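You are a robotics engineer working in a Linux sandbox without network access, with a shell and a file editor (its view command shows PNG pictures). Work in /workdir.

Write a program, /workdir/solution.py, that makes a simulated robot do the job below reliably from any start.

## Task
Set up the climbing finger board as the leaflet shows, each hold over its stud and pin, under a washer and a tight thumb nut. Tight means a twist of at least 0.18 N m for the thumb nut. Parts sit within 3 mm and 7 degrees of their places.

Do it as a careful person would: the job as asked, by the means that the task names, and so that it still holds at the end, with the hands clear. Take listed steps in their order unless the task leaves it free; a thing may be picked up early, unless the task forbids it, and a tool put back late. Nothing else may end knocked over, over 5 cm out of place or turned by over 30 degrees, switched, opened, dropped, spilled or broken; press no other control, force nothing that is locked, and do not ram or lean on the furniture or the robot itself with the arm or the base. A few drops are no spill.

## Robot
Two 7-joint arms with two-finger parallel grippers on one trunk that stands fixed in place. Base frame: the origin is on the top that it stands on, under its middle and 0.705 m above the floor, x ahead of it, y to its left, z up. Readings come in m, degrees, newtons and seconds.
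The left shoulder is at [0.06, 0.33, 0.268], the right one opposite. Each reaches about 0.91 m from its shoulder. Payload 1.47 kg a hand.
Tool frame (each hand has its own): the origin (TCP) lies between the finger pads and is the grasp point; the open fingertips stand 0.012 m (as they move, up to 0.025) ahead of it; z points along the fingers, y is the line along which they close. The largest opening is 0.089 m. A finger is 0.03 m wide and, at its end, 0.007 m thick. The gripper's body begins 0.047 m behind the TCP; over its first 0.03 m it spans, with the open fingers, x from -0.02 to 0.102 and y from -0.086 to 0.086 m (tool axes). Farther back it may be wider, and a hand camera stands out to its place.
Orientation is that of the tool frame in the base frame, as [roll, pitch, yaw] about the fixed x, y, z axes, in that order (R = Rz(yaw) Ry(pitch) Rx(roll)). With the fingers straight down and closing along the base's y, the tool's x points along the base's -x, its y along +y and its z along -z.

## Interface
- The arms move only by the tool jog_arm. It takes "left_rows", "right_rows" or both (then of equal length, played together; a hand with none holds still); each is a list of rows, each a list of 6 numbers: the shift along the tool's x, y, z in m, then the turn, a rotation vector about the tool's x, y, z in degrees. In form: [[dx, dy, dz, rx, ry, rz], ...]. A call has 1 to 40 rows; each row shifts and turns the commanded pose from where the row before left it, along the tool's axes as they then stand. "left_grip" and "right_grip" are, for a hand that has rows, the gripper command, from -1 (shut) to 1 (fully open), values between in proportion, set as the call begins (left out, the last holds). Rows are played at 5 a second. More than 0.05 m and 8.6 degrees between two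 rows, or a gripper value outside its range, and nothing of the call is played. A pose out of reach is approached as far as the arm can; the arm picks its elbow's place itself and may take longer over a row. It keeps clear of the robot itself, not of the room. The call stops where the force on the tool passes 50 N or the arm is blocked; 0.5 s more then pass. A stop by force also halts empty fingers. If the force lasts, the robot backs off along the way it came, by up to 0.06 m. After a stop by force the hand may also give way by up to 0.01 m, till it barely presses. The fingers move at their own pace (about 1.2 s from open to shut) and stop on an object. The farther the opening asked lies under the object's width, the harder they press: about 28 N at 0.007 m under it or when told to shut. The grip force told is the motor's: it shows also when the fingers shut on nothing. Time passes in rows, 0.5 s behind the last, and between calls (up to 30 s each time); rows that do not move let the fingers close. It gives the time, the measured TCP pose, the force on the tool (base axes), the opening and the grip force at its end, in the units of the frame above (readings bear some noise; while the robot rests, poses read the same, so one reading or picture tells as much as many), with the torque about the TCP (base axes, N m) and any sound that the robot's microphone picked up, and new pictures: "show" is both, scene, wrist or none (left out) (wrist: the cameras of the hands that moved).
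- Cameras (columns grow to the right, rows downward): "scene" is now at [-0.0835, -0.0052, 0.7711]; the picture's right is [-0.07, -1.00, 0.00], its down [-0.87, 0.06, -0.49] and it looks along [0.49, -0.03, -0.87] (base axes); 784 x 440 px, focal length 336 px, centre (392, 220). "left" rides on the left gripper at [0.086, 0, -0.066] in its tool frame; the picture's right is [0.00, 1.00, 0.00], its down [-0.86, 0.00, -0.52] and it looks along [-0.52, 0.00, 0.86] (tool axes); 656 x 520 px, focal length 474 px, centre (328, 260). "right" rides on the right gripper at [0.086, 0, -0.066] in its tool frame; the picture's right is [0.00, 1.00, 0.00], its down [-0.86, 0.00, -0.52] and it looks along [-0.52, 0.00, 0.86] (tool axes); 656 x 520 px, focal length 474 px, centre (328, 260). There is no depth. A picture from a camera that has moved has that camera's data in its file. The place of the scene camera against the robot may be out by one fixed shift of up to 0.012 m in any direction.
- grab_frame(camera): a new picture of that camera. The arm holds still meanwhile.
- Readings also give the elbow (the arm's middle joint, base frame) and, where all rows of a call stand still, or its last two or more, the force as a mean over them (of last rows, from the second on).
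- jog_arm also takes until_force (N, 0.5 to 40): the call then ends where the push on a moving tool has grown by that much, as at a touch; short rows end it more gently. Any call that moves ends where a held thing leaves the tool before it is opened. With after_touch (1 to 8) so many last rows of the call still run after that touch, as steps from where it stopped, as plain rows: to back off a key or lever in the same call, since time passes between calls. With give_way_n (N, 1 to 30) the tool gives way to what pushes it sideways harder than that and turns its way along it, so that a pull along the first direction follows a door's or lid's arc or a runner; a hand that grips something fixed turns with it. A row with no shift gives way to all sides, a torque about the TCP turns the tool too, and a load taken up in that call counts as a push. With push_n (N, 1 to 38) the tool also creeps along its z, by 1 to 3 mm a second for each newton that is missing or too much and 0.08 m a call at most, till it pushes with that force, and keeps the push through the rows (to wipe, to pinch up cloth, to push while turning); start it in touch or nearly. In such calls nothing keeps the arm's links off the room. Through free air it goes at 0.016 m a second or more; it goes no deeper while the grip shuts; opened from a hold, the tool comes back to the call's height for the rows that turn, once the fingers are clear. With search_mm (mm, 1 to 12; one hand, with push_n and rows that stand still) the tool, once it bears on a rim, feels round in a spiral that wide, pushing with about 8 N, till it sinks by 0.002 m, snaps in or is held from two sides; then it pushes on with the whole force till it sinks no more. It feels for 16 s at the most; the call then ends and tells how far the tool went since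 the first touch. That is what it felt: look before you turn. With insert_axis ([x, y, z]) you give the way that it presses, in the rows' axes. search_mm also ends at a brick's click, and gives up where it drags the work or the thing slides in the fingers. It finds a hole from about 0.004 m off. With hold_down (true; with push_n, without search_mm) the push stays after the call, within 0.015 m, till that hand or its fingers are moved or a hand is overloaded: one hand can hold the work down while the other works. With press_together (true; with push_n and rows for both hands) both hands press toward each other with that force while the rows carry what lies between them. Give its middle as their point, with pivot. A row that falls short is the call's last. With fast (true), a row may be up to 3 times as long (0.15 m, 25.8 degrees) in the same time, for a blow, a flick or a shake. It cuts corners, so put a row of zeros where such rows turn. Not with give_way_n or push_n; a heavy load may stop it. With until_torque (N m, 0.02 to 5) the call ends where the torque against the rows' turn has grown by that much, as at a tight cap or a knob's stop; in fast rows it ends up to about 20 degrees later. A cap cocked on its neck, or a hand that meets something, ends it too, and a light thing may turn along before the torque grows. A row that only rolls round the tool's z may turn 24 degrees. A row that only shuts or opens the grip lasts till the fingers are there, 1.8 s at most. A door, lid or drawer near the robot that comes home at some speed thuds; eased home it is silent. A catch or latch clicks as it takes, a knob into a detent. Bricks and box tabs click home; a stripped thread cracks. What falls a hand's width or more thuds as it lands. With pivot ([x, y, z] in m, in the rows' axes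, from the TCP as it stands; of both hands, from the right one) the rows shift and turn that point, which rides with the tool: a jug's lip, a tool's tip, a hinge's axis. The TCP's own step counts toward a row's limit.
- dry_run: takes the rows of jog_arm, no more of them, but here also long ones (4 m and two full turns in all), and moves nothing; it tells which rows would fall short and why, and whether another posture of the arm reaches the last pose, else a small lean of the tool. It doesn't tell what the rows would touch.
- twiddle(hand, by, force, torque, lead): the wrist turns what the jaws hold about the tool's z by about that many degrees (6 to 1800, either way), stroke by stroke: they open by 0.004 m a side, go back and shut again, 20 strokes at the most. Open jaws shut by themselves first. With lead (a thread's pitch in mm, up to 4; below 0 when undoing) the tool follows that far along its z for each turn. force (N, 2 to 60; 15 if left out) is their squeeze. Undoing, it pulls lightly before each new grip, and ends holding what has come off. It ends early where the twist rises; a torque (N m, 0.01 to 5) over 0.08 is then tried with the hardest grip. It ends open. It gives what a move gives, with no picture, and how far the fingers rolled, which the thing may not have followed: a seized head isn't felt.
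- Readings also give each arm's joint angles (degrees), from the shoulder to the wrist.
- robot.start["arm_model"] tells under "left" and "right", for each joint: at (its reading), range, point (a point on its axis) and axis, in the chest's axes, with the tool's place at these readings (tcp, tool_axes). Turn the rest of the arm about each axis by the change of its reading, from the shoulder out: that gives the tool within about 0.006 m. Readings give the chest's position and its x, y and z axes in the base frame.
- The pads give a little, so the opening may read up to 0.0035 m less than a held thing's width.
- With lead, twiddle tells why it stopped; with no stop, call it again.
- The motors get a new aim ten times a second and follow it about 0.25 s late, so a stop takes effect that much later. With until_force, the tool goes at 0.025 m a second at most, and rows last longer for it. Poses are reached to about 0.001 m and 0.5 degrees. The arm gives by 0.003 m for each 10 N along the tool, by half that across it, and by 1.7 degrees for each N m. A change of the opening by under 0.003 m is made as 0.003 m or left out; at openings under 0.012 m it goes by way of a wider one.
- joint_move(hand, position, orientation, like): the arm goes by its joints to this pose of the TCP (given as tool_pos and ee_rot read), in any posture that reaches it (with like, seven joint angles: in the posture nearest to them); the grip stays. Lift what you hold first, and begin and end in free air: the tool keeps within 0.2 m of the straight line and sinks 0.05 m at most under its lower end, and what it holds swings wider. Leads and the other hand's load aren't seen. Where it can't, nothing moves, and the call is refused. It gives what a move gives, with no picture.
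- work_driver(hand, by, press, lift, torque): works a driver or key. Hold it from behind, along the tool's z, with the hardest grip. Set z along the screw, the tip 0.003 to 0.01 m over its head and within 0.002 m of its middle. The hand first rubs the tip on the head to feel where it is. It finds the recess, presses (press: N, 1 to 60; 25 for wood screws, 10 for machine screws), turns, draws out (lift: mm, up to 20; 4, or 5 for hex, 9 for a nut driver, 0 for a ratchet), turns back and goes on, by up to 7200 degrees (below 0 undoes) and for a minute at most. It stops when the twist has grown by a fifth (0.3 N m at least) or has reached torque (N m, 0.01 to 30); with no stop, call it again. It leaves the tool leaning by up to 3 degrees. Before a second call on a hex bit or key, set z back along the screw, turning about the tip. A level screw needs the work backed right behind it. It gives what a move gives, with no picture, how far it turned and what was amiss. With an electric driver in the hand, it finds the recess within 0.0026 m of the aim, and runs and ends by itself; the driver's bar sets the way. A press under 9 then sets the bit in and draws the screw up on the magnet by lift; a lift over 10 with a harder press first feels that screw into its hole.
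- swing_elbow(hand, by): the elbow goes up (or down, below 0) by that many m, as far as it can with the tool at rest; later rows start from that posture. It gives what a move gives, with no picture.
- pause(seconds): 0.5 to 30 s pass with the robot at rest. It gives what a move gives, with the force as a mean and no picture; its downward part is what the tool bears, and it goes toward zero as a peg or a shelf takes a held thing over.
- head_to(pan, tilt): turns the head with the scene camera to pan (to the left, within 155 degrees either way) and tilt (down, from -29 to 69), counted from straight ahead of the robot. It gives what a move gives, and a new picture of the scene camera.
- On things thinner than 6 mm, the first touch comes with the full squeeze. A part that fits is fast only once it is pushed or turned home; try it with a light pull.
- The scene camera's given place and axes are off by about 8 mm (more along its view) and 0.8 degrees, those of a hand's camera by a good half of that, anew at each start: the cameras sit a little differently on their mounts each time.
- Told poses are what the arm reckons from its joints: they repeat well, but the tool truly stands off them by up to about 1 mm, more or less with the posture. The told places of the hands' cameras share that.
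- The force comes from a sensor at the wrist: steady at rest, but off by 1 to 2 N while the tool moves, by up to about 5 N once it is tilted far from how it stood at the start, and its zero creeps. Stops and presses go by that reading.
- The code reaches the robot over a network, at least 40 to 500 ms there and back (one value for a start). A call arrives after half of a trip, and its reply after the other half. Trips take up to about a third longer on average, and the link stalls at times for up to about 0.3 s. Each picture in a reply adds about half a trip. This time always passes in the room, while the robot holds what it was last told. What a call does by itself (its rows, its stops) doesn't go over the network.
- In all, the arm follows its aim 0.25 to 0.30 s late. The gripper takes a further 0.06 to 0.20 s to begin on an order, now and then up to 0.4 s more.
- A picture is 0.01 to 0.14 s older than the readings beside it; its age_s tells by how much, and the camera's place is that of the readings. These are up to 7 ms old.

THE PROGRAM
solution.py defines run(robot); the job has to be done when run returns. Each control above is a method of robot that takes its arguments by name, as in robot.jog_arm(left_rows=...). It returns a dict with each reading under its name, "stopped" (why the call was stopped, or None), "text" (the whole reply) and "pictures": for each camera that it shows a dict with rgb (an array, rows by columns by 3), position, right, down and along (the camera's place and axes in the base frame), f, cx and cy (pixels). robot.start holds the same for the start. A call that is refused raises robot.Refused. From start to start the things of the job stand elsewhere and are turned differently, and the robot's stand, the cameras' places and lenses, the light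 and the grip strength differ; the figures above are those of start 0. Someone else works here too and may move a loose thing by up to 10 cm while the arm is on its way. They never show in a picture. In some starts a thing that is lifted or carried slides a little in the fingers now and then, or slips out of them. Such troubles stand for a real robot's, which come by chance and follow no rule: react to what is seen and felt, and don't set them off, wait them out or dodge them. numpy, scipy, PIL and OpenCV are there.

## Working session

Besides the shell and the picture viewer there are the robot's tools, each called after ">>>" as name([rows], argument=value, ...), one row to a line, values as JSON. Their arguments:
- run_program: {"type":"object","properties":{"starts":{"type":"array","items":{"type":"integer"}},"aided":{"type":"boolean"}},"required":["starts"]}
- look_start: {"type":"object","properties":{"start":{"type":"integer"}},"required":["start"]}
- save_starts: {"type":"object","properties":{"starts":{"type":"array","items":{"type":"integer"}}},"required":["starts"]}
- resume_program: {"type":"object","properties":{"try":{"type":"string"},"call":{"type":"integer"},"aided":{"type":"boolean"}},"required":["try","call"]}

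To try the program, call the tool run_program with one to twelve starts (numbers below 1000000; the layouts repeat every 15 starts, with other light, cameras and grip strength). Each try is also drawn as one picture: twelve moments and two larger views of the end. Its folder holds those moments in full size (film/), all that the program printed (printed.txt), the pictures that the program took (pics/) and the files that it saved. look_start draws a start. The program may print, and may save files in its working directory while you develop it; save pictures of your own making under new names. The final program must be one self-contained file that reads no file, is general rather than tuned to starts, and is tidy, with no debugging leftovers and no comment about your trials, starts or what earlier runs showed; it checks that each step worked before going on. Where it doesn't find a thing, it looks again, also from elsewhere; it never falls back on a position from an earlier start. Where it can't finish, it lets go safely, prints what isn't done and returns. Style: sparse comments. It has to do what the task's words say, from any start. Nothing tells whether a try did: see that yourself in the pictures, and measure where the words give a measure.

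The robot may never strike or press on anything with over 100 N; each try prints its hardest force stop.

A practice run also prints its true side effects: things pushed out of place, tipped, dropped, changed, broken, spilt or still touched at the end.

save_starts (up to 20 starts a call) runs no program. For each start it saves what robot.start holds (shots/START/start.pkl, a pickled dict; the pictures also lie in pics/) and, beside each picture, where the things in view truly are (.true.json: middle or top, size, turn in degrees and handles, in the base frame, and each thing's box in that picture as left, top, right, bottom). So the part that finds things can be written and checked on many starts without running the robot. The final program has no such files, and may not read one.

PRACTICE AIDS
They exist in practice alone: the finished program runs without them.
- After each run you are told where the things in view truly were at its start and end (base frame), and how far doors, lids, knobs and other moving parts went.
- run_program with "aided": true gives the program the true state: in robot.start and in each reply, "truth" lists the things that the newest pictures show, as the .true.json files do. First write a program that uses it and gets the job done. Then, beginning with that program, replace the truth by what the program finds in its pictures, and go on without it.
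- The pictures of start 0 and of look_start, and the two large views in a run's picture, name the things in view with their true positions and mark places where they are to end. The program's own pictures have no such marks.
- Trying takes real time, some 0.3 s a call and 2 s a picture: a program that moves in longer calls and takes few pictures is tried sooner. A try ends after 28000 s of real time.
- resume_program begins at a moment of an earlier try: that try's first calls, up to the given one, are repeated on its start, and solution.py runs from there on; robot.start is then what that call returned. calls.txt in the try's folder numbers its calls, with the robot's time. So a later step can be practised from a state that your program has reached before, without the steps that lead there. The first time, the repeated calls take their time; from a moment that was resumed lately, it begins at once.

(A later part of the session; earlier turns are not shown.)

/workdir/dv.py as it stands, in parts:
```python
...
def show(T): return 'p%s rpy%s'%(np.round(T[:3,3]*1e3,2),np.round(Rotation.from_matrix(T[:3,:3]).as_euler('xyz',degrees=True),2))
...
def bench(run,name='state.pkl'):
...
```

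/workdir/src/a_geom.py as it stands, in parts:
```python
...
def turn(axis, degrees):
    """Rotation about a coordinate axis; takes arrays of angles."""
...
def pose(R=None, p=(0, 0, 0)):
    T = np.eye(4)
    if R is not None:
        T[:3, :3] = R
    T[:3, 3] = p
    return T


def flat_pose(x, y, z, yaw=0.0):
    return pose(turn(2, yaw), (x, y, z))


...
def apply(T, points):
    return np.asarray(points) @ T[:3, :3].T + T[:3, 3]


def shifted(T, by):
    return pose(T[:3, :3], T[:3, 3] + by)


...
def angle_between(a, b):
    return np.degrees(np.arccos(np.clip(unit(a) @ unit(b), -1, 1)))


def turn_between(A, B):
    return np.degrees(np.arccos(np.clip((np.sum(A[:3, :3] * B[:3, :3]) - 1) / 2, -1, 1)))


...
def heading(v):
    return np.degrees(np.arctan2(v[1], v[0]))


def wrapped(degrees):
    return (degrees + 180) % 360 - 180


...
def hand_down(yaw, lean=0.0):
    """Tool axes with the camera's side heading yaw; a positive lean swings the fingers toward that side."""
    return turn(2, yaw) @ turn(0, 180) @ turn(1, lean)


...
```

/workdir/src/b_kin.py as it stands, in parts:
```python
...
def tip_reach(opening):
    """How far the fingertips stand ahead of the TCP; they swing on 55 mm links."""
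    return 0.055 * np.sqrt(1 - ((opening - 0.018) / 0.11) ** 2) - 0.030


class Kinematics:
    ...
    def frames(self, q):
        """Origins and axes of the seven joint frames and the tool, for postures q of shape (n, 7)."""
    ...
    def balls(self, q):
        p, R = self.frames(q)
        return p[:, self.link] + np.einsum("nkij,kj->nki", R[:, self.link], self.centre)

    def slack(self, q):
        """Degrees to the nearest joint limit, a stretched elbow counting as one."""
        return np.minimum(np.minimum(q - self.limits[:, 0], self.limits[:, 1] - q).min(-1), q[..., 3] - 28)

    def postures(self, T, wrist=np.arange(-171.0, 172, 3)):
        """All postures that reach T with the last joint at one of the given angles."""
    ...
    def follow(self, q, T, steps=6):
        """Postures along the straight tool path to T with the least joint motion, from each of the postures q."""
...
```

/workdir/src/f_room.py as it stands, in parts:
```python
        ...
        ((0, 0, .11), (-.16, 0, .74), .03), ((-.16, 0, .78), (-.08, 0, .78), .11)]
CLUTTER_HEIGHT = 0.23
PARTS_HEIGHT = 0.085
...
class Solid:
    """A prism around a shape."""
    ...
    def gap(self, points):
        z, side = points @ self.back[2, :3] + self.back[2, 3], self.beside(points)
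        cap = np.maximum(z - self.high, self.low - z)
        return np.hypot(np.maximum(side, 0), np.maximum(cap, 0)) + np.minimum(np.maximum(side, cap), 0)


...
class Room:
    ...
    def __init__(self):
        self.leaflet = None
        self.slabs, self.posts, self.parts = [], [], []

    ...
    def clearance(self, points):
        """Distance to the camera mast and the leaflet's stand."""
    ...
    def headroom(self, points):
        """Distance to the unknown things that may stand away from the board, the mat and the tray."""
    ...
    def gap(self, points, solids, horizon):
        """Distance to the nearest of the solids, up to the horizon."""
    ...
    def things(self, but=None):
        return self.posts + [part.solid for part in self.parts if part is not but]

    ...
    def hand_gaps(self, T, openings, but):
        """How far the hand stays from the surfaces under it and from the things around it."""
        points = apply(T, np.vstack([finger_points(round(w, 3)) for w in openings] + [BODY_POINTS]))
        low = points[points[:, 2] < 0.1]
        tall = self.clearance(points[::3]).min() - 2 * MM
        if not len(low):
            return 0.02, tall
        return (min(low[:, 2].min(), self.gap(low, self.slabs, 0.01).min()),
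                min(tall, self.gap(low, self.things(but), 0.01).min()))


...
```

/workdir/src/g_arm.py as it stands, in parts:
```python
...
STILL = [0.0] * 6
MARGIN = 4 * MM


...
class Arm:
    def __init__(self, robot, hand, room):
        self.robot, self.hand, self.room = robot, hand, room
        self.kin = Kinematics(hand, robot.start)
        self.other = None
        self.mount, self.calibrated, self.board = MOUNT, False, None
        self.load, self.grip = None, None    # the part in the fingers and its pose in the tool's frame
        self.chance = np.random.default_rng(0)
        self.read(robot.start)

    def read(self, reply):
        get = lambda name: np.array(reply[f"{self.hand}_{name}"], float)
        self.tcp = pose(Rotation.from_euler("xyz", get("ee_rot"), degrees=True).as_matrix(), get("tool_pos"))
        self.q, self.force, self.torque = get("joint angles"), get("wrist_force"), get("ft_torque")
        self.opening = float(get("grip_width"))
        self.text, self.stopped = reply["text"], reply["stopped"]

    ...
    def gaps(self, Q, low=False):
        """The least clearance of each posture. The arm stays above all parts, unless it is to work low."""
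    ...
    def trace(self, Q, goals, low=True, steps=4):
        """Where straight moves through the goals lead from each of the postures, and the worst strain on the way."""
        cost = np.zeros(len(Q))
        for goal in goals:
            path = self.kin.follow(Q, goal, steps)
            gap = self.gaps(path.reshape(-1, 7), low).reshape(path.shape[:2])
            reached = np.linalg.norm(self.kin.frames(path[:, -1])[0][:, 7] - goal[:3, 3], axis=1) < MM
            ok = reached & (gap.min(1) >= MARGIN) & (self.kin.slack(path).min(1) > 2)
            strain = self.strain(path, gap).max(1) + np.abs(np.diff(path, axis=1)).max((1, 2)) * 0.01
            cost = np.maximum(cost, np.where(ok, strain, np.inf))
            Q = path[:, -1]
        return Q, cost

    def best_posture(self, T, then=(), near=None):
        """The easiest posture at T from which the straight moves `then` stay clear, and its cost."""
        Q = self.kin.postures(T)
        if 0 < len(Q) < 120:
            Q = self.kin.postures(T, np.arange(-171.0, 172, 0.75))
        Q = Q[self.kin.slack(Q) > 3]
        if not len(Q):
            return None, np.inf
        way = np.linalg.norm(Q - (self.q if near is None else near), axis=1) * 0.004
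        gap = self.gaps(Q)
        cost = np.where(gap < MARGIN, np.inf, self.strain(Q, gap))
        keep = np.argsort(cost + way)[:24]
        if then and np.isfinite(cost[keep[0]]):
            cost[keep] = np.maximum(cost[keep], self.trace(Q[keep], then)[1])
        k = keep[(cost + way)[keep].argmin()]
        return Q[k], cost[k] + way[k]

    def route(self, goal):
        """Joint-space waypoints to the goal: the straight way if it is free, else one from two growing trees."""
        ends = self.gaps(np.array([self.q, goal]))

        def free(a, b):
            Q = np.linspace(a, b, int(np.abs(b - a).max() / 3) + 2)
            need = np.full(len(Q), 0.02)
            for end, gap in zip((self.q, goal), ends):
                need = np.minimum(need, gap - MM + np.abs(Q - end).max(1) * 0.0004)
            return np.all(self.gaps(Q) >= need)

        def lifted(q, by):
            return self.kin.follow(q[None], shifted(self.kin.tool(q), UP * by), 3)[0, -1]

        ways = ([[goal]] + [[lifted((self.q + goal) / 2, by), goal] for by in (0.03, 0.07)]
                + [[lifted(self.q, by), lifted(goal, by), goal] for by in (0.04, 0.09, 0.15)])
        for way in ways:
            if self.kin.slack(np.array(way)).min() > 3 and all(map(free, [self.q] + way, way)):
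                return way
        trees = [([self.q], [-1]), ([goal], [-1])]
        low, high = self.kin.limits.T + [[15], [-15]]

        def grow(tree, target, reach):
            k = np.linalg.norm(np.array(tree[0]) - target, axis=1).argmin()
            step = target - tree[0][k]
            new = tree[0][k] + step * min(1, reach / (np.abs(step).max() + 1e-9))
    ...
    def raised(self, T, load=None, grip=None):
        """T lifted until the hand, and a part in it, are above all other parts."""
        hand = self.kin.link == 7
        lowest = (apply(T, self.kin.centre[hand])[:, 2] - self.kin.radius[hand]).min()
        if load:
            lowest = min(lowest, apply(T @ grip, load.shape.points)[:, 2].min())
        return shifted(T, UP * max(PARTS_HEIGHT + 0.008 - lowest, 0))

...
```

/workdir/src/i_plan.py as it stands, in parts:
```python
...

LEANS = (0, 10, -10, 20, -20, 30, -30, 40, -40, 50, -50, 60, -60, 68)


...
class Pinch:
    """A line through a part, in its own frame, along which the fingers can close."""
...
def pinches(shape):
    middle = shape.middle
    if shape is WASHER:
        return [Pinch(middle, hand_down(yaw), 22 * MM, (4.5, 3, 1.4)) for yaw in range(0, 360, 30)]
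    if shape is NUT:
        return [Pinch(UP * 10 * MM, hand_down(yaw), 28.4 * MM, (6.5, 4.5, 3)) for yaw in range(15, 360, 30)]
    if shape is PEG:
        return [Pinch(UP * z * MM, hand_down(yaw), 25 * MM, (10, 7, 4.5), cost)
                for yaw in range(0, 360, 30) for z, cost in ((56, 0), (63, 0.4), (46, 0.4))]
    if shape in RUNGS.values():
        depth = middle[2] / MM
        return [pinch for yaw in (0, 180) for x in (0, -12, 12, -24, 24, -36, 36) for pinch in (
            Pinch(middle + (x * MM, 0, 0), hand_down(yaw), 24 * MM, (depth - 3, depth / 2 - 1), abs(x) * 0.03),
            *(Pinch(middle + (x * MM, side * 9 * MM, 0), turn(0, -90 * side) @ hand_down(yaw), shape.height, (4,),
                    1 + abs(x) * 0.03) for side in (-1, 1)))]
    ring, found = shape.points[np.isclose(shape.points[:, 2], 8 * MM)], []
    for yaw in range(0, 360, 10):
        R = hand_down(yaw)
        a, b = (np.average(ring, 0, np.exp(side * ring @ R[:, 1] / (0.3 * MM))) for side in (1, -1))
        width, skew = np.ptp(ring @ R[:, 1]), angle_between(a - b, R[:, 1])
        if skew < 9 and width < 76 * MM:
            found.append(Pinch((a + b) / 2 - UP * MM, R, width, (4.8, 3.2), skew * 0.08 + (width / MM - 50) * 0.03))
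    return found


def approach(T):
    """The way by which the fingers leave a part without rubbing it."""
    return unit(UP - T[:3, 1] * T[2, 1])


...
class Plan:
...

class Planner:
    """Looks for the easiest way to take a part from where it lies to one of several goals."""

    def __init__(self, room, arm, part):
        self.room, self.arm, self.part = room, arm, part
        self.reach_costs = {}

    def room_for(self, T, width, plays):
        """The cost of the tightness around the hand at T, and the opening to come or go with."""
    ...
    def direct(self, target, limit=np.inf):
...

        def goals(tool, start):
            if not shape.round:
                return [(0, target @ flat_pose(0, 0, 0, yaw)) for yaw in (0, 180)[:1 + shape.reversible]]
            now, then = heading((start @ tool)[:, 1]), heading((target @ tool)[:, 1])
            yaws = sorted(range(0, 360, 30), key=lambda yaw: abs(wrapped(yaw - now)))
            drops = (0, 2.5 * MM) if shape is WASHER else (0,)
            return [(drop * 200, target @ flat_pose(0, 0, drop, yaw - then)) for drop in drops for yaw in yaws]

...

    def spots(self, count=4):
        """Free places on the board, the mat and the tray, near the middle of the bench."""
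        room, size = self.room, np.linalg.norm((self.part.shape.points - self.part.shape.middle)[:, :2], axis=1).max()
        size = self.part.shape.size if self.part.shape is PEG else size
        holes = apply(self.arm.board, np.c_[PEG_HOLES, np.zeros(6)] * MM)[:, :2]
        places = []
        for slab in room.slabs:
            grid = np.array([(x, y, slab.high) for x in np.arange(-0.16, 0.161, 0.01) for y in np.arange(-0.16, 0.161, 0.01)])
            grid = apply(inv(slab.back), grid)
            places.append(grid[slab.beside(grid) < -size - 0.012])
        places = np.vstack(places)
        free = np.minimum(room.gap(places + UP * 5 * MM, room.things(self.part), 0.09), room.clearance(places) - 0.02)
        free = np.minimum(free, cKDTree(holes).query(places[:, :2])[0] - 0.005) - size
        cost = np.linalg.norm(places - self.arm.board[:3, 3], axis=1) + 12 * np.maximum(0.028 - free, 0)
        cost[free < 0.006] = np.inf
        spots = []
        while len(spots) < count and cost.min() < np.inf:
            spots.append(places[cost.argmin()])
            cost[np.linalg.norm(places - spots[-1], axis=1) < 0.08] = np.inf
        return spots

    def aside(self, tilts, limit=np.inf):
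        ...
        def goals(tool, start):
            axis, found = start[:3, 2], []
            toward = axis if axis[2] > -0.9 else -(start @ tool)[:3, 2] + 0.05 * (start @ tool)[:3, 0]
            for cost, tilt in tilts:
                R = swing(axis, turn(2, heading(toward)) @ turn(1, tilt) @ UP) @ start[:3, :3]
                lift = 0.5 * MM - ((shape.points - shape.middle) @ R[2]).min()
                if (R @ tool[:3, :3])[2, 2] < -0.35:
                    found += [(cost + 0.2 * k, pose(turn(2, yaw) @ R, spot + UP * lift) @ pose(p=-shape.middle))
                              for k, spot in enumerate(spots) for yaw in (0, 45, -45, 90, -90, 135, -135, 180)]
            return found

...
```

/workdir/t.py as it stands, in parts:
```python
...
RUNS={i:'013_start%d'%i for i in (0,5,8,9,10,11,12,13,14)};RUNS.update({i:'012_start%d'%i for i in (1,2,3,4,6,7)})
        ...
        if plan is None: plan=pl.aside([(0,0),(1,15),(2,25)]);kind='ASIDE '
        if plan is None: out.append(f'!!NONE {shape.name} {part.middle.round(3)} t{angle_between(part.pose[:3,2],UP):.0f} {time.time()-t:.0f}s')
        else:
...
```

View /workdir/v/a.png

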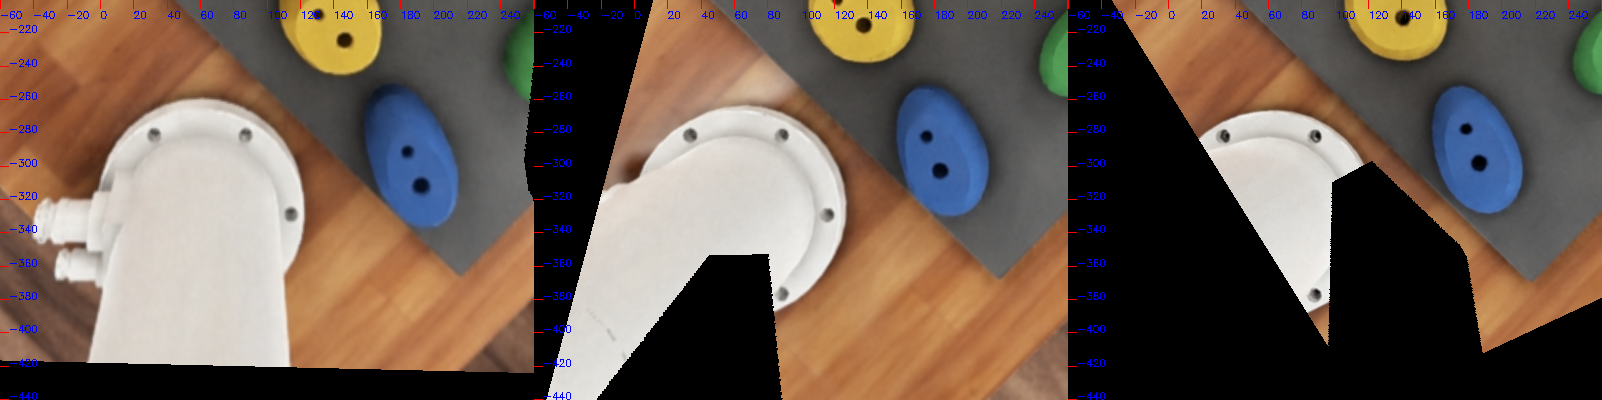

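```bash
cd /workdir; python - <<'E'
p='src/f_room.py';s=open(p).read()
s=s.replace('''CLUTTER_HEIGHT = 0.23''','''ARM_FOOT = Shape("foot", None, [], posts=[post([(67, 0), (67, 14)], 0, 0), post([(49, 0), (49, 200)], 0, 0)])
CLUTTER_HEIGHT = 0.23''') if False else s.replace('''CLUTTER_HEIGHT = 0.23''','''ARM_FOOT = [post([(67, 0), (67, 14)], 0, 0), post([(49, 0), (49, 200)], 0, 0)]
CLUTTER_HEIGHT = 0.23''')
s=s.replace("self.slabs, self.posts, self.parts = [], [], []","self.slabs, self.posts, self.feet, self.parts = [], [], [], []")
s=s.replace("return self.posts + [part.solid","return self.posts + self.feet + [part.solid")
s=s.replace("tall = self.clearance(points[::3]).min() - 2 * MM","tall = self.clearance(points[::17]).min() - 2 * MM\n        if tall < 0.02:\n            tall = self.clearance(points[::2]).min() - 2 * MM")
open(p,'w').write(s)
p='src/g_arm.py';s=open(p).read()
s=s.replace('''        self.other = None
''','''        room.feet += [Solid(piece, flat_pose(*self.kin.shoulder[:2], 0)) for piece in ARM_FOOT]
        self.other = None
''')
open(p,'w').write(s)

p='src/i_plan.py';s=open(p).read()
s=s.replace("LEANS = (0, 10, -10, 20, -20, 30, -30, 40, -40, 50, -50, 60, -60, 68)\n","MOST_SLANT = 69    # of the tool against the plumb line\n")
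s=s.replace('''        return [Pinch(UP * 10 * MM, hand_down(yaw), 28.4 * MM, (6.5, 4.5, 3)) for yaw in range(15, 360, 30)]
''','''        return ([Pinch(UP * 10 * MM, hand_down(yaw), 28.4 * MM, (6.5, 4.5, 3)) for yaw in range(15, 360, 30)]
                + [Pinch(middle, turn(0, side), shape.height, (7, 3), 1) for side in (90, -90)])
''')
a=s.index("class Planner:");b=s.index("    def spots(")
s=s[:a]+'''def fingertips(T, width):
    return apply(T, block((-15, 15), (-width / 2 / MM - 6, width / 2 / MM + 6), (tip_reach(width) / MM,)))


def rounded(T, step):
    return np.round(np.r_[T[:3, :3].ravel() * 20, T[:3, 3] / step] + 0.13).astype(int).tobytes()


class Planner:
    """Looks for the easiest way for one arm to take a part from where it lies to one of several goals."""

    def __init__(self, room, arm, part):
        self.room, self.arm, self.part = room, arm, part
        self.tightness, self.strains, self.in_range = {}, {}, {}

    def room_for(self, T, width, plays):
        """The cost of the tightness around the hand at T, and the opening to come or go with."""
        key = rounded(T, 0.3 * MM), width, plays
        if key in self.tightness:
            return self.tightness[key]
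        tips, best = fingertips(T, width), (np.inf, None)
        clear = min(tips[:, 2].min(), self.room.gap(tips, self.room.slabs, 0.01).min()) > 0.4 * MM
        for k, play in enumerate(plays if clear else ()):
            opening = min(width + play * MM, FULL_OPENING)
            surface, things = self.room.hand_gaps(T, (width, opening), self.part)
            for by in (0.012, 0.025, 0.045) if min(surface, things) > 0.4 * MM else ():
                things = min(things, self.room.hand_gaps(shifted(T, approach(T) * by), (opening,), self.part)[1])
            cost = 0.3 * k + 0.4 * max(2 - surface / MM, 0) + 0.15 * max(4 - things / MM, 0)
            if surface > 0.4 * MM and things > 0.8 * MM and cost < best[0]:
                best = cost, opening
            if best[0] < 0.3 * (k + 1):
                break
        self.tightness[key] = best
        return best

    def strain(self, T, grip=None):
        """The cost of the arm's posture for coming straight down to T."""
        key = rounded(T, 0.03)
        if key not in self.strains:
            above = self.arm.raised(T, None if grip is None else self.part, grip)
            self.strains[key] = self.arm.best_posture(above, [T])[1]
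        return self.strains[key]

    def reachable(self, T):
        key = rounded(T, 0.015)
        if key not in self.in_range:
            self.in_range[key] = (angle_between(T[:3, 2], -UP) < MOST_SLANT
                                  and len(self.arm.kin.postures(shifted(T, UP * 0.04))) > 0)
        return self.in_range[key]

    def arrival(self, tool, width, goals):
        """The best of the goals, each given as (cost, pose), with its whole cost and the opening to leave with."""
        options = []
        for cost, goal in goals:
            T = goal @ tool
            if len(options) < 5 and self.reachable(T):
                tight, opening = self.room_for(T, width, (10, 6))
                if tight < np.inf and self.strain(T, inv(tool)) < np.inf:
                    options.append((cost + tight + self.strain(T, inv(tool)), goal, opening))
                    if options[-1][0] < cost + 0.8:
                        break
        return min(options, key=lambda option: option[0], default=(np.inf, None, None))

    def search(self, goals_for, most_lean=180, limit=np.inf):
        """goals_for(tool, width, start) lists the goals for a grasp of the part that lies at start."""
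        shape, T = self.part.shape, self.part.pose
        if shape in (WASHER, PEG) and T[2, 2] < 0.99:
            T = T @ pose(turn(2, heading(T[2, :3])))
        candidates = []
        for start in [T, T @ shape.half_turn(0)][:1 + shape.reversible]:
            for pinch in pinches(shape):
                for lean in [*range(-180, 180, 10), 67]:
                    R = start[:3, :3] @ pinch.axes @ turn(1, lean)
                    slant, off_axis = angle_between(R[:, 2], -UP), angle_between(R[:, 2], -start[:3, 2])
                    if slant < MOST_SLANT and off_axis < most_lean + 1 and abs(R[2, 1]) < 0.5:
                        cost = pinch.cost + 0.02 * (off_axis + slant) + 3 * abs(R[2, 1])
                        candidates.append((cost + 0.001 * turn_between(R, self.arm.tcp), start, pinch, lean))
        best, found = None, 0
        for cost, start, pinch, lean in sorted(candidates, key=lambda c: c[0]):
            if cost + 0.6 + 0.15 * found > limit:
                break
            if not self.reachable(start @ pinch.tool(lean, 0, pinch.depths[0])):
                continue
            shifts = sorted((0.05 * abs(aside) + 0.2 * (pinch.depths[0] - depth), aside, depth)
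                            for aside in ((0, -5, 5, -10, 10) if most_lean else (0,)) for depth in pinch.depths)
            tried = 0
            for extra, aside, depth in shifts:
                tool = pinch.tool(lean, aside, depth)
                if cost + extra + 0.6 > limit or tried > 2:
                    break
                tight, opening = self.room_for(start @ tool, pinch.width, (14, 9, 5))
                if cost + extra + tight + 0.6 >= limit:
                    continue
                total = cost + extra + tight + self.strain(start @ tool)
                if total + 0.3 >= limit:
                    break
                tried += 1
                more, goal, release = self.arrival(tool, pinch.width, goals_for(tool, pinch.width, start))
                found += more < np.inf
                if total + more < limit:
                    limit, back = total + more, inv(self.part.pose) @ start
                    best = Plan(self.arm, self.part, back @ tool, pinch.width, opening, goal @ inv(back), release, limit)
        return best

    def direct(self, target, limit=np.inf):
        """A plan that ends with the part at its place on the board; a washer is let go a little above it."""
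        shape, target = self.part.shape, self.arm.board @ target

        def goals(tool, width, start):
            if not shape.round:
                return [(0, target @ flat_pose(0, 0, 0, yaw)) for yaw in (0, 180)[:1 + shape.reversible]]
            now, then = heading((start @ tool)[:, 1]), heading((target @ tool)[:, 1])
            drop = max(3.5 * MM - fingertips(tool, width)[:, 2].min(), 2 * MM) if shape is WASHER else 0
            return [(max(drop - 6 * MM, 0) * 300, target @ flat_pose(0, 0, drop, yaw - then))
                    for yaw in sorted(range(0, 360, 30), key=lambda yaw: abs(wrapped(yaw - now))) if drop < 10 * MM]

        return self.search(goals, 0 if shape is NUT else MOST_SLANT, limit)

'''+s[b:]
s=s.replace("def goals(tool, start):\n            axis","def goals(tool, width, start):\n            axis")
s=s.replace("if (R @ tool[:3, :3])[2, 2] < -0.35:","if angle_between(R @ tool[:3, 2], -UP) < MOST_SLANT:")
open(p,'w').write(s)
E
sed -i 's/        if plan is None: out.append/        if plan is None: plan=pl.aside([(0,90)]);kind="RIM "\n        if plan is None: out.append/' t.py
(timeout 570 python t.py 0 1 2 3 4 5 6 > v/p1.txt 2>&1 &  timeout 570 python t.py 7 8 9 10 11 12 13 14 > v/p2.txt 2>&1; wait); cat v/p1.txt v/p2.txt
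```

```text
0 dar 2.8 s10/10 | pal 4.0 5s | red 1.5 | ASIDE blu 8.5 s40/40 | yel 3.6 9s | gre 1.6 | w 2.4 | w 2.0 | w 3.4 s10/10 | w 3.9 s20/20 | n 1.0 | n 0.8 | n 4.8 s15/0 | ASIDE n 9.5 s36/54 2s | p 0.6 | p 0.4 | p 5.2 s61/30 28
1 dar 1.4 | pal 4.6 7s | red 1.5 | blu 2.6 | yel 2.8 5s | gre 1.0 | w 3.4 s10/10 | w 2.4 | w 2.0 | w 4.1 s20/20 2s | n 0.9 | n 0.9 | n 0.9 | n 0.5 | p 1.8 s10/10 | p 0.5 | p 4.0 s50/40 23
2 dar 1.5 | pal 2.5 | red 1.4 | blu 2.6 | yel 3.0 7s | gre 0.7 | w 2.3 | w 3.1 s10/10 | w 1.9 | w 4.0 s30/30 | n 1.5 | n 0.6 | ASIDE n 4.4 s19/30 2s | ASIDE n 9.7 s36/58 6s | p 0.6 | p 0.7 | p 0.4 27
3 dar 1.4 | pal 5.0 8s | red 1.4 | blu 2.0 | yel 2.9 5s | gre 1.5 s13/0 | w 2.4 | w 1.9 | w 4.3 s20/20 3s | w 3.4 s10/10 | n 1.1 | n 0.7 | n 1.3 | n 2.5 s14/0 | p 0.3 | p 0.7 | p 1.8 s20/20 24
4 dar 1.4 | pal 2.6 s10/10 | red 1.5 | blu 2.6 | yel 2.9 5s | gre 1.2 | w 3.4 s10/10 | w 2.3 | w 1.8 | w 4.1 s20/20 | n 0.8 | n 1.3 | ASIDE n 5.1 s17/30 4s | RIM n 5.7 s27/20 | p 1.0 | p 0.5 | p 0.3 20
5 dar 1.4 | pal 2.6 2s | red 1.2 | blu 4.4 s30/30 | yel 2.6 5s | gre 1.2 | w 1.9 | w 2.3 | w 4.0 s20/20 | w 3.2 s10/10 | n 0.9 | !!NONE thumb nut [0.879 0.267 0.008] t0 1s | ASIDE n 3.4 s16/30 | n 1.8 | p 0.9 | p 0.6 | p 0.5 17
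6 dar 2.7 s10/10 | pal 5.4 5s | red 1.0 | blu 1.3 | yel 2.8 6s | gre 1.2 s12/0 | w 2.5 | w 3.4 s10/10 | w 2.0 | w 5.1 s20/20 3s | n 1.2 | n 0.9 | n 0.5 | ASIDE n 6.6 s20/55 5s | p 0.7 | p 1.9 s20/20 | p 0.9 26
7 dar 3.4 | pal 2.0 | red 1.0 | blu 2.1 | yel 2.8 5s | gre 0.7 | w 2.2 | w 3.2 s10/10 | w 1.9 | w 4.0 s20/20 | n 0.5 | n 2.2 s15/0 | ASIDE n 9.2 s39/65 7s | ASIDE n 3.1 s2/50 3s | p 0.6 | p 4.5 s29/60 3s | p 0.9 30
8 dar 1.4 | pal 2.0 | red 1.4 | blu 3.1 | yel 2.8 5s | gre 0.8 | w 3.4 s10/10 | w 1.8 | w 2.2 | w 4.1 s20/20 | n 0.8 | n 0.8 | n 0.9 | ASIDE n 3.8 s15/30 2s | p 0.9 | p 2.4 s15/50 | p 3.5 s39/50 20
9 dar 3.1 | pal 5.3 8s | red 1.6 | blu 2.3 | yel 2.8 6s | gre 1.2 | w 3.4 s10/10 | w 2.3 | w 1.9 | w 4.0 s20/20 | n 1.0 | n 0.9 | n 0.5 | ASIDE n 4.4 s10/60 5s | p 0.5 | p 0.6 | p 1.6 s2/50 30
10 dar 2.0 | pal 4.0 s30/30 3s | red 1.6 | blu 3.3 s9/0 | yel 3.0 7s | gre 0.9 | w 3.1 s10/10 | w 3.5 s10/10 | w 2.1 | w 4.1 s30/30 | n 0.9 | n 1.0 | n 0.7 | n 0.5 | p 0.5 | p 0.6 | p 1.2 s10/10 21
11 dar 2.4 2s | pal 2.8 2s | red 1.3 | blu 2.3 | yel 3.0 6s | gre 1.4 | w 2.5 | w 1.9 | w 3.3 s10/10 | w 3.9 s20/20 | n 1.0 | n 0.9 | n 0.9 | ASIDE n 5.1 s30/30 3s | p 0.8 | p 0.3 | p 0.5 24
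12 dar 2.7 2s | pal 2.2 | red 1.4 | blu 2.3 s15/0 | yel 2.7 5s | gre 1.0 | w 2.2 | w 2.9 s10/10 | w 1.9 | w 4.0 s20/20 | n 0.8 | n 0.8 | n 0.5 | ASIDE n 4.0 s16/30 | p 2.5 | p 0.6 | p 0.6 20
13 dar 1.4 | pal 5.4 8s | red 1.4 | blu 1.6 | gre 1.4 | w 2.4 | w 3.3 s10/10 | w 1.9 2s | w 4.0 s20/20 4s | n 0.6 | n 1.3 | n 1.8 s14/0 | n 1.1 | p 0.4 | p 4.7 s39/50 3s 23
14 dar 3.0 2s | pal 5.4 8s | red 1.2 | blu 2.3 | yel 3.0 6s | gre 0.8 | w 3.4 s10/10 | w 1.8 | w 2.2 | w 4.6 s20/20 3s | n 0.7 | n 0.9 | n 0.3 | n 2.3 s14/0 | p 0.3 | p 2.9 s20/20 | p 1.6 s20/20 26
```

```bash
cd /workdir; cat > t2.py <<'E'
from t import *
job=bench(RUNS[5])
arm=job.arms[1];arm.other.q=arm.other.best_posture(pose(hand_down(0),arm.other.kin.shoulder+(0.36,-0.18,0.1)))[0]
w=max((p for p in job.room.parts if p.shape is NUT),key=lambda p:p.middle[0]);print(show(w.pose))
pl=Planner(job.room,arm,w);print(pl.spots())
for pin in pinches(NUT)[:12]:
  for lean in (-60,-50,-40,30,40,50,60):
    T=w.pose@pin.tool(lean,-10*np.sign(lean),4.5)
    if pl.reachable(T):
        ab=arm.raised(T);Q=arm.kin.postures(ab)
        print(round(heading(T[:,0])),lean,pl.room_for(T,pin.width,(14,9,5)),pl.strain(T),len(Q),arm.kin.slack(Q).max().round(1),arm.gaps(Q).max().round(3),ab[2,3].round(3),job.room.headroom(T[None,:3,3]))
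E
python t2.py | cut -c1-190
```

```text
p[878.48 266.93   0.79] rpy[ 0.13  0.36 35.6 ]
[array([0.4721, 0.1497, 0.0258]), array([0.359 , 0.0366, 0.0258]), array([0.3095, 0.1002, 0.0258]), array([0.4156, 0.0932, 0.0258])]
141 -60 (inf, None) inf 38 40.5 0.036 0.157 [0.1277]
141 -50 (inf, None) inf 35 33.1 0.036 0.137 [0.1273]
141 -40 (inf, None) inf 37 22.0 0.024 0.118 [0.1269]
171 -60 (inf, None) inf 276 46.6 0.036 0.156 [0.1338]
171 -50 (inf, None) inf 54 42.5 0.036 0.137 [0.1317]
171 -40 (0.0, 0.0424) inf 34 34.0 0.036 0.118 [0.1289]
-159 -60 (inf, None) inf 48 51.0 0.036 0.156 [0.1365]
-159 -50 (inf, None) inf 38 43.8 0.035 0.137 [0.1332]
-159 -40 (inf, None) inf 36 32.9 0.023 0.118 [0.1297]
-39 40 (0.0, 0.0424) inf 37 22.0 0.024 0.118 [0.1269]
-39 50 (0.0, 0.0424) inf 35 33.3 0.034 0.118 [0.1273]
-39 60 (0.0, 0.0424) inf 40 39.6 0.036 0.117 [0.1277]
-9 30 (0.0, 0.0424) inf 36 20.7 0.01 0.118 [0.1256]
-9 40 (0.0, 0.0424) inf 41 35.7 0.036 0.118 [0.1289]
-9 50 (0.0, 0.0424) inf 63 41.4 0.036 0.117 [0.1317]
-9 60 (0.0, 0.0424) inf 257 44.9 0.035 0.117 [0.1338]
21 30 (0.0, 0.0424) inf 22 9.7 -0.035 0.118 [0.1259]
21 40 (0.0, 0.0424) inf 36 32.9 0.023 0.118 [0.1297]
21 50 (0.0, 0.0424) inf 38 43.8 -0.017 0.117 [0.1332]
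21 60 (inf, None) inf 53 49.8 0.035 0.117 [0.1365]
```

```bash
cd /workdir; cat >> t2.py <<'E'
print('---')
pin=min(pinches(NUT)[:12],key=lambda p:abs(heading((w.pose@p.tool(40,0,4))[:,0])+9))
for lean in (40,50,60):
    T=w.pose@pin.tool(lean,-10,4.5);Q=arm.kin.postures(arm.raised(T));g=arm.gaps(Q);Q=Q[np.argsort(-g-arm.kin.slack(Q)*1e-4)[:4]]
    path=arm.kin.follow(Q,T,4)
    print(lean,Q.round(0),np.linalg.norm(arm.kin.frames(path[:,-1])[0][:,7]-T[:3,3],axis=1),arm.kin.slack(path).min(1),arm.gaps(path[:,-1],True))
    B=arm.kin.balls(path[:1,-1])[0];m=(arm.kin.link>=3)&(arm.kin.link<7);print(np.c_[B,job.room.headroom(B)-arm.kin.radius,job.room.gap(B,job.room.things(),.09)-arm.kin.radius][m][::2])
E
python t2.py | sed -n '/---/,$p' | cut -c1-190 | head -30
```

```text
---
40 [[ 170.  -59. -158.   66.  -28.   19.    9.]
 [ 172.  -58. -161.   67.  -23.   18.    6.]
 [ 173.  -58. -164.   67.  -18.   18.    3.]
 [ 167.  -60. -155.   66.  -34.   20.   12.]] [0. 0. 0. 0.] [3.3073 1.6291 0.0513 5.1227] [-0.0052  0.0019  0.0083 -0.0133]
[[0.3509 0.3319 0.3361 0.0591 0.043 ]
 [0.3496 0.3845 0.3201 0.0431 0.043 ]
 [0.3483 0.4371 0.304  0.027  0.043 ]
 [0.3771 0.4357 0.3059 0.0293 0.043 ]
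 [0.4346 0.4331 0.3096 0.0474 0.043 ]
 [0.4634 0.4317 0.3115 0.0325 0.041 ]
 [0.4672 0.3834 0.324  0.045  0.041 ]
 [0.469  0.3592 0.3302 0.0522 0.042 ]
 [0.5114 0.3499 0.2964 0.1289 0.042 ]
 [0.5538 0.3407 0.2626 0.1554 0.042 ]
 [0.5737 0.3241 0.2425 0.1779 0.047 ]
 [0.6098 0.2919 0.2054 0.1802 0.047 ]
 [0.6458 0.2597 0.1683 0.1829 0.047 ]
 [0.6547 0.2882 0.1716 0.2093 0.047 ]
 [0.6724 0.3451 0.1782 0.1739 0.047 ]
 [0.6836 0.3222 0.1949 0.1822 0.047 ]
 [0.7119 0.2952 0.2304 0.1813 0.047 ]
 [0.7266 0.2927 0.2124 0.1727 0.047 ]
 [0.7685 0.2856 0.1611 0.1481 0.047 ]]
50 [[ 166.  -59. -158.   72.  -52.    4.   30.]
 [ 167.  -58. -161.   73.  -47.    3.   27.]
 [ 169.  -58. -162.   74.  -42.    2.   24.]
 [ 170.  -57. -164.   74.  -38.    1.   21.]] [0. 0. 0. 0.] [3.7212 2.6186 1.7672 1.0847] [-0.0044  0.0001  0.0036  0.0063]
[[0.3524 0.3392 0.3288 0.0518 0.043 ]
 [0.3483 0.3929 0.3177 0.0407 0.043 ]
```

```bash
cd /workdir; cat > t2.py <<'E'
from t import *
job=bench(RUNS[5])
arm=job.arms[1];arm.other.q=arm.other.best_posture(pose(hand_down(0),arm.other.kin.shoulder+(0.36,-0.18,0.1)))[0]
print(arm.kin.limits.T)
w=max((p for p in job.room.parts if p.shape is NUT),key=lambda p:p.middle[0])
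for pin in pinches(NUT)[:12]:
  for lean in (-40,-30,30,40,50,60):
    T=w.pose@pin.tool(lean,-10*np.sign(lean),4.5);Q=arm.kin.postures(T,np.arange(-171,172,.5))
    if len(Q):
        g=np.minimum(arm.gaps(Q,True),arm.kin.slack(Q)*.003);k=g.argmax();print(round(heading(T[:,0])),lean,len(Q),Q[k].round(0),arm.gaps(Q,True)[k].round(3),arm.kin.slack(Q[k]).round(0))
E
python t2.py | cut -c1-190
```

```text
[[ -17. -116. -175.   -3. -175.  -95. -175.]
 [ 175.  118.  175.  181.  175.  178.  175.]]
141 -40 184 [ 175.  -73. -168.   48.   29.   33.  115.] -0.015 0.0
171 -40 209 [ 172.  -68. -163.   63.  -28.   12. -171.] -0.003 3.0
171 -30 132 [ 170.  -77. -145.   45.  -42.   37. -171.] -0.035 4.0
-159 -40 190 [ 175.  -72. -154.   52.  -71.   36. -112.] -0.008 0.0
-159 -30 134 [  13.   78.  -19.   36.    4.   41. -148.] -0.044 8.0
-39 40 184 [ 175.  -73. -168.   48.   29.   33.  -64.] -0.015 0.0
-39 50 216 [ 175.  -70. -170.   56.   56.   28.  -89.] -0.0 0.0
-39 60 231 [ 173.  -69. -170.   59.   80.   30. -112.] -0.001 2.0
-9 30 213 [ 175.  -74. -160.   46.  -23.   33.    2.] -0.015 0.0
-9 40 254 [ 174.  -68. -165.   63.  -23.   12.    6.] 0.004 1.0
-9 50 427 [ 173.  -68. -170.   68.  -40.   -5.   26.] 0.005 2.0
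-9 60 1451 [ 175.  -71. -167.   74.   -6.  -23.  -10.] -0.006 0.0
21 30 134 [ 13.  78. -19.  36.   4.  41.  32.] -0.044 8.0
21 40 190 [ 175.  -72. -154.   52.  -71.   36.   68.] -0.008 0.0
21 50 245 [ 173.  -70. -154.   60.  -96.   33.   91.] -0.009 2.0
21 60 336 [ 174.  -68. -156.   64. -117.   35.  112.] 0.001 1.0
```

```bash
cd /workdir; cat >> t2.py <<'E'
print('--')
for q in ([174,-68,-165,63,-23,12,6],[173,-68,-170,68,-40,-5,26],[170,-69,-160,66,-40,15,26],[-5,68,12,66,-30,5,10]):
    B=arm.kin.balls(np.array([q],float))[0];c=job.room.clearance(B)-arm.kin.radius;o=np.argsort(c)[:4]
    for k in o: print(q[0],arm.kin.link[k],arm.kin.centre[k],arm.kin.radius[k],apply(inv(job.room.leaflet),B[k]),c[k].round(4))
print(apply(inv(job.room.leaflet),arm.kin.shoulder))
E
python t2.py | sed -n '/^--/,$p'| cut -c1-190; cat caps.py | head -20
```

```text
--
174 3 [0.    0.085 0.   ] 0.047 [0.1916 0.1301 0.3112] 0.0029
174 3 [0.    0.085 0.   ] 0.047 [0.1916 0.1301 0.3112] 0.0029
174 1 [0.     0.     0.1333] 0.051 [0.0123 0.1872 0.3188] 0.015
174 3 [-0.0194  0.0825  0.0213] 0.047 [0.2105 0.1083 0.3128] 0.0158
173 3 [0.    0.085 0.   ] 0.047 [0.1958 0.1411 0.317 ] 0.0056
173 3 [0.    0.085 0.   ] 0.047 [0.1958 0.1411 0.317 ] 0.0056
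173 3 [-0.0194  0.0825  0.0213] 0.047 [0.2154 0.12   0.3157] 0.0115
173 1 [0.     0.     0.1333] 0.051 [0.0137 0.1889 0.3188] 0.016
170 3 [0.    0.085 0.   ] 0.047 [0.1988 0.1426 0.3007] -0.0108
170 3 [0.    0.085 0.   ] 0.047 [0.1988 0.1426 0.3007] -0.0108
170 3 [-0.0194  0.0825  0.0213] 0.047 [0.2183 0.1213 0.3008] -0.0015
170 3 [0.     0.0575 0.    ] 0.047 [0.1812 0.1234 0.3094] 0.0043
-5 1 [ 0.   -0.08  0.07] 0.068 [-0.0855  0.1621  0.2951] -0.0352
-5 1 [ 0.    -0.075  0.1  ] 0.068 [-0.0609  0.148   0.3063] -0.0267
-5 1 [ 0.    -0.045  0.1  ] 0.06 [-0.0417  0.171   0.3063] -0.0132
-5 1 [ 0.   -0.03  0.1 ] 0.06 [-0.032   0.1825  0.3063] -0.0068
[-0.0837  0.2651  0.2689]
import numpy as np
# frame index, a, b, radius (left arm)
CAPS=[(0,(0,0,-.27),(0,0,0),.05),
(1,(0,0,0),(0,-.09,0),.052),
(1,(0,-.09,0),(0,-.09,.10),.052),
(1,(0,-.09,.10),(0,0,.10),.052),
(1,(0,0,.10),(0,0,.2),.047),
(2,(0,0,-.09),(.0525,-.025,0),.047),
(3,(0,-.025,0),(0,.085,0),.046),
(3,(0,.085,0),(-.0775,.075,.085),.046),
(3,(-.0775,.075,.085),(-.0775,0,.09),.047),
(3,(-.0775,0,.09),(-.0775,0,.2),.047),
(4,(0,0,-.14),(0,-.06,0),.042),
(5,(0,-.06,0),(0,.03,0),.042),
(5,(0,.02,0),(-.076,0,-.01),.042),
(5,(-.076,0,-.02),(-.076,0,.08),.043),
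(7,(0,0,-.14),(0,0,-.085),.042),
(7,(.04,0,-.115),(.092,0,-.072),.02),
(7,(-.055,0,-.115),(-.055,0,-.10),.025),
]
```

View /workdir/runs/013_start5/film.png

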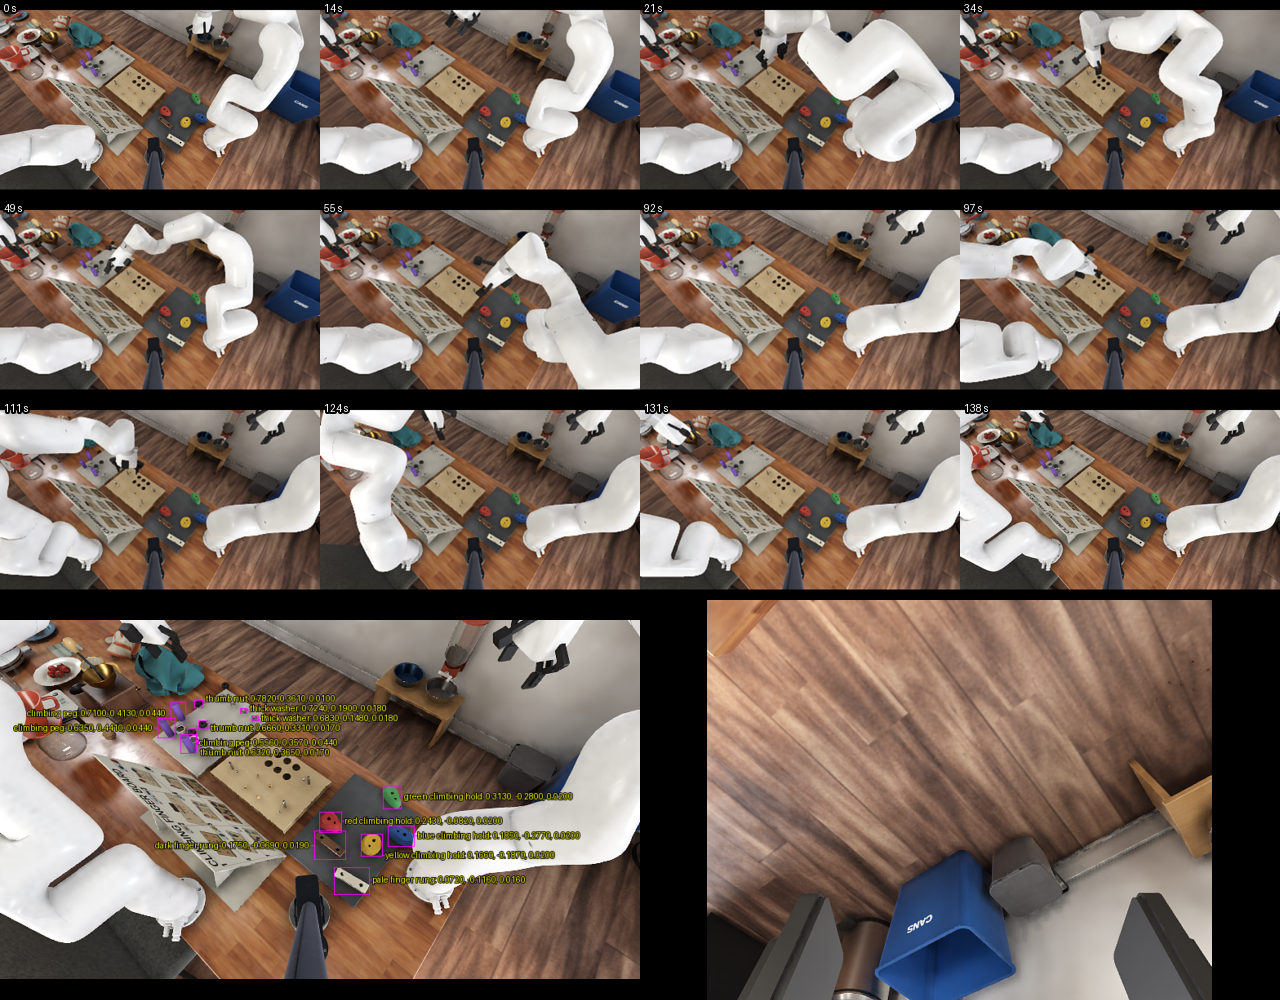

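```bash
cd /workdir; python - <<'E'
p='src/g_arm.py';s=open(p).read()
a=s.index("    def best_posture(");b=s.index("    def route(")
s=s[:a]+'''    def rated(self, Q, low=False):
        gap = self.gaps(Q, low)
        return np.where((gap < MARGIN) | (self.kin.slack(Q) < 1), np.inf, self.strain(Q, gap))

    def best_posture(self, T, then=()):
        """The easiest posture at T from which the straight moves `then` stay clear, and its cost."""
        way = lambda Q: np.linalg.norm(Q - self.q, axis=1) * 0.004
        Q = self.kin.postures(T)
        if 0 < len(Q) < 120:
            Q = self.kin.postures(T, FINE_WRIST)
        if not len(Q):
            return None, np.inf
        cost = self.rated(Q)
        keep = np.argsort(cost + way(Q))[:24]
        Q, cost = Q[keep], cost[keep]
        if then and cost[0] < np.inf:
            cost = np.maximum(cost, self.trace(Q, then)[1])
            ends = self.kin.postures(then[-1], FINE_WRIST) if cost.min() > 2.5 else []
            if len(ends):
                ends = ends[np.argsort(self.rated(ends, True))[:12]]
                starts, back = self.trace(ends, [*then[-2::-1], T], steps=8)
                back = np.max([back, self.rated(starts), self.rated(ends, True)], 0)
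                Q, cost = np.vstack([Q, starts]), np.r_[cost, back]
        k = (cost + way(Q)).argmin()
        return Q[k], (cost + way(Q))[k]

'''+s[b:]
s=s.replace("MARGIN = 4 * MM\n","MARGIN = 3 * MM\nFINE_WRIST = np.arange(-171.0, 172, 0.75)\n")
s=s.replace("(self.kin.slack(path).min(1) > 2)","(self.kin.slack(path).min(1) > 1)")
s=s.replace("self.kin.slack(np.array(way)).min() > 3 and","self.kin.slack(np.array(way)).min() > 0.9 and")
open(p,'w').write(s)
E
python t.py 5 0 7
```

```text
5 dar 1.4 | pal 2.5 2s | red 1.2 | blu 4.4 s30/30 | yel 2.6 4s | gre 1.2 | w 1.9 | w 2.2 | w 4.0 s20/20 | w 3.2 s10/10 | n 0.9 | ASIDE n 9.8 s50/50 | ASIDE n 3.2 s16/30 | n 1.2 | p 0.4 | p 0.6 | p 0.4 17
0 dar 2.6 | pal 4.0 6s | red 1.5 | ASIDE blu 8.3 s40/40 | yel 3.6 12s | gre 1.6 | w 2.4 | w 2.0 | w 3.4 s10/10 | w 3.9 s20/20 | n 1.0 | n 0.8 | n 3.5 s15/0 | ASIDE n 9.2 s31/60 3s | p 0.7 | p 0.4 | p 5.2 s61/30 35
7 dar 3.4 2s | pal 2.0 | red 1.0 | blu 2.1 | yel 3.1 5s | gre 0.4 | w 2.2 | w 3.2 s10/10 2s | w 1.9 | w 4.0 s20/20 | n 0.5 | n 2.2 s15/0 | ASIDE n 8.8 s28/56 10s | ASIDE n 3.1 s2/50 3s | p 0.6 | p 4.5 s29/60 3s | p 0.9 31
```

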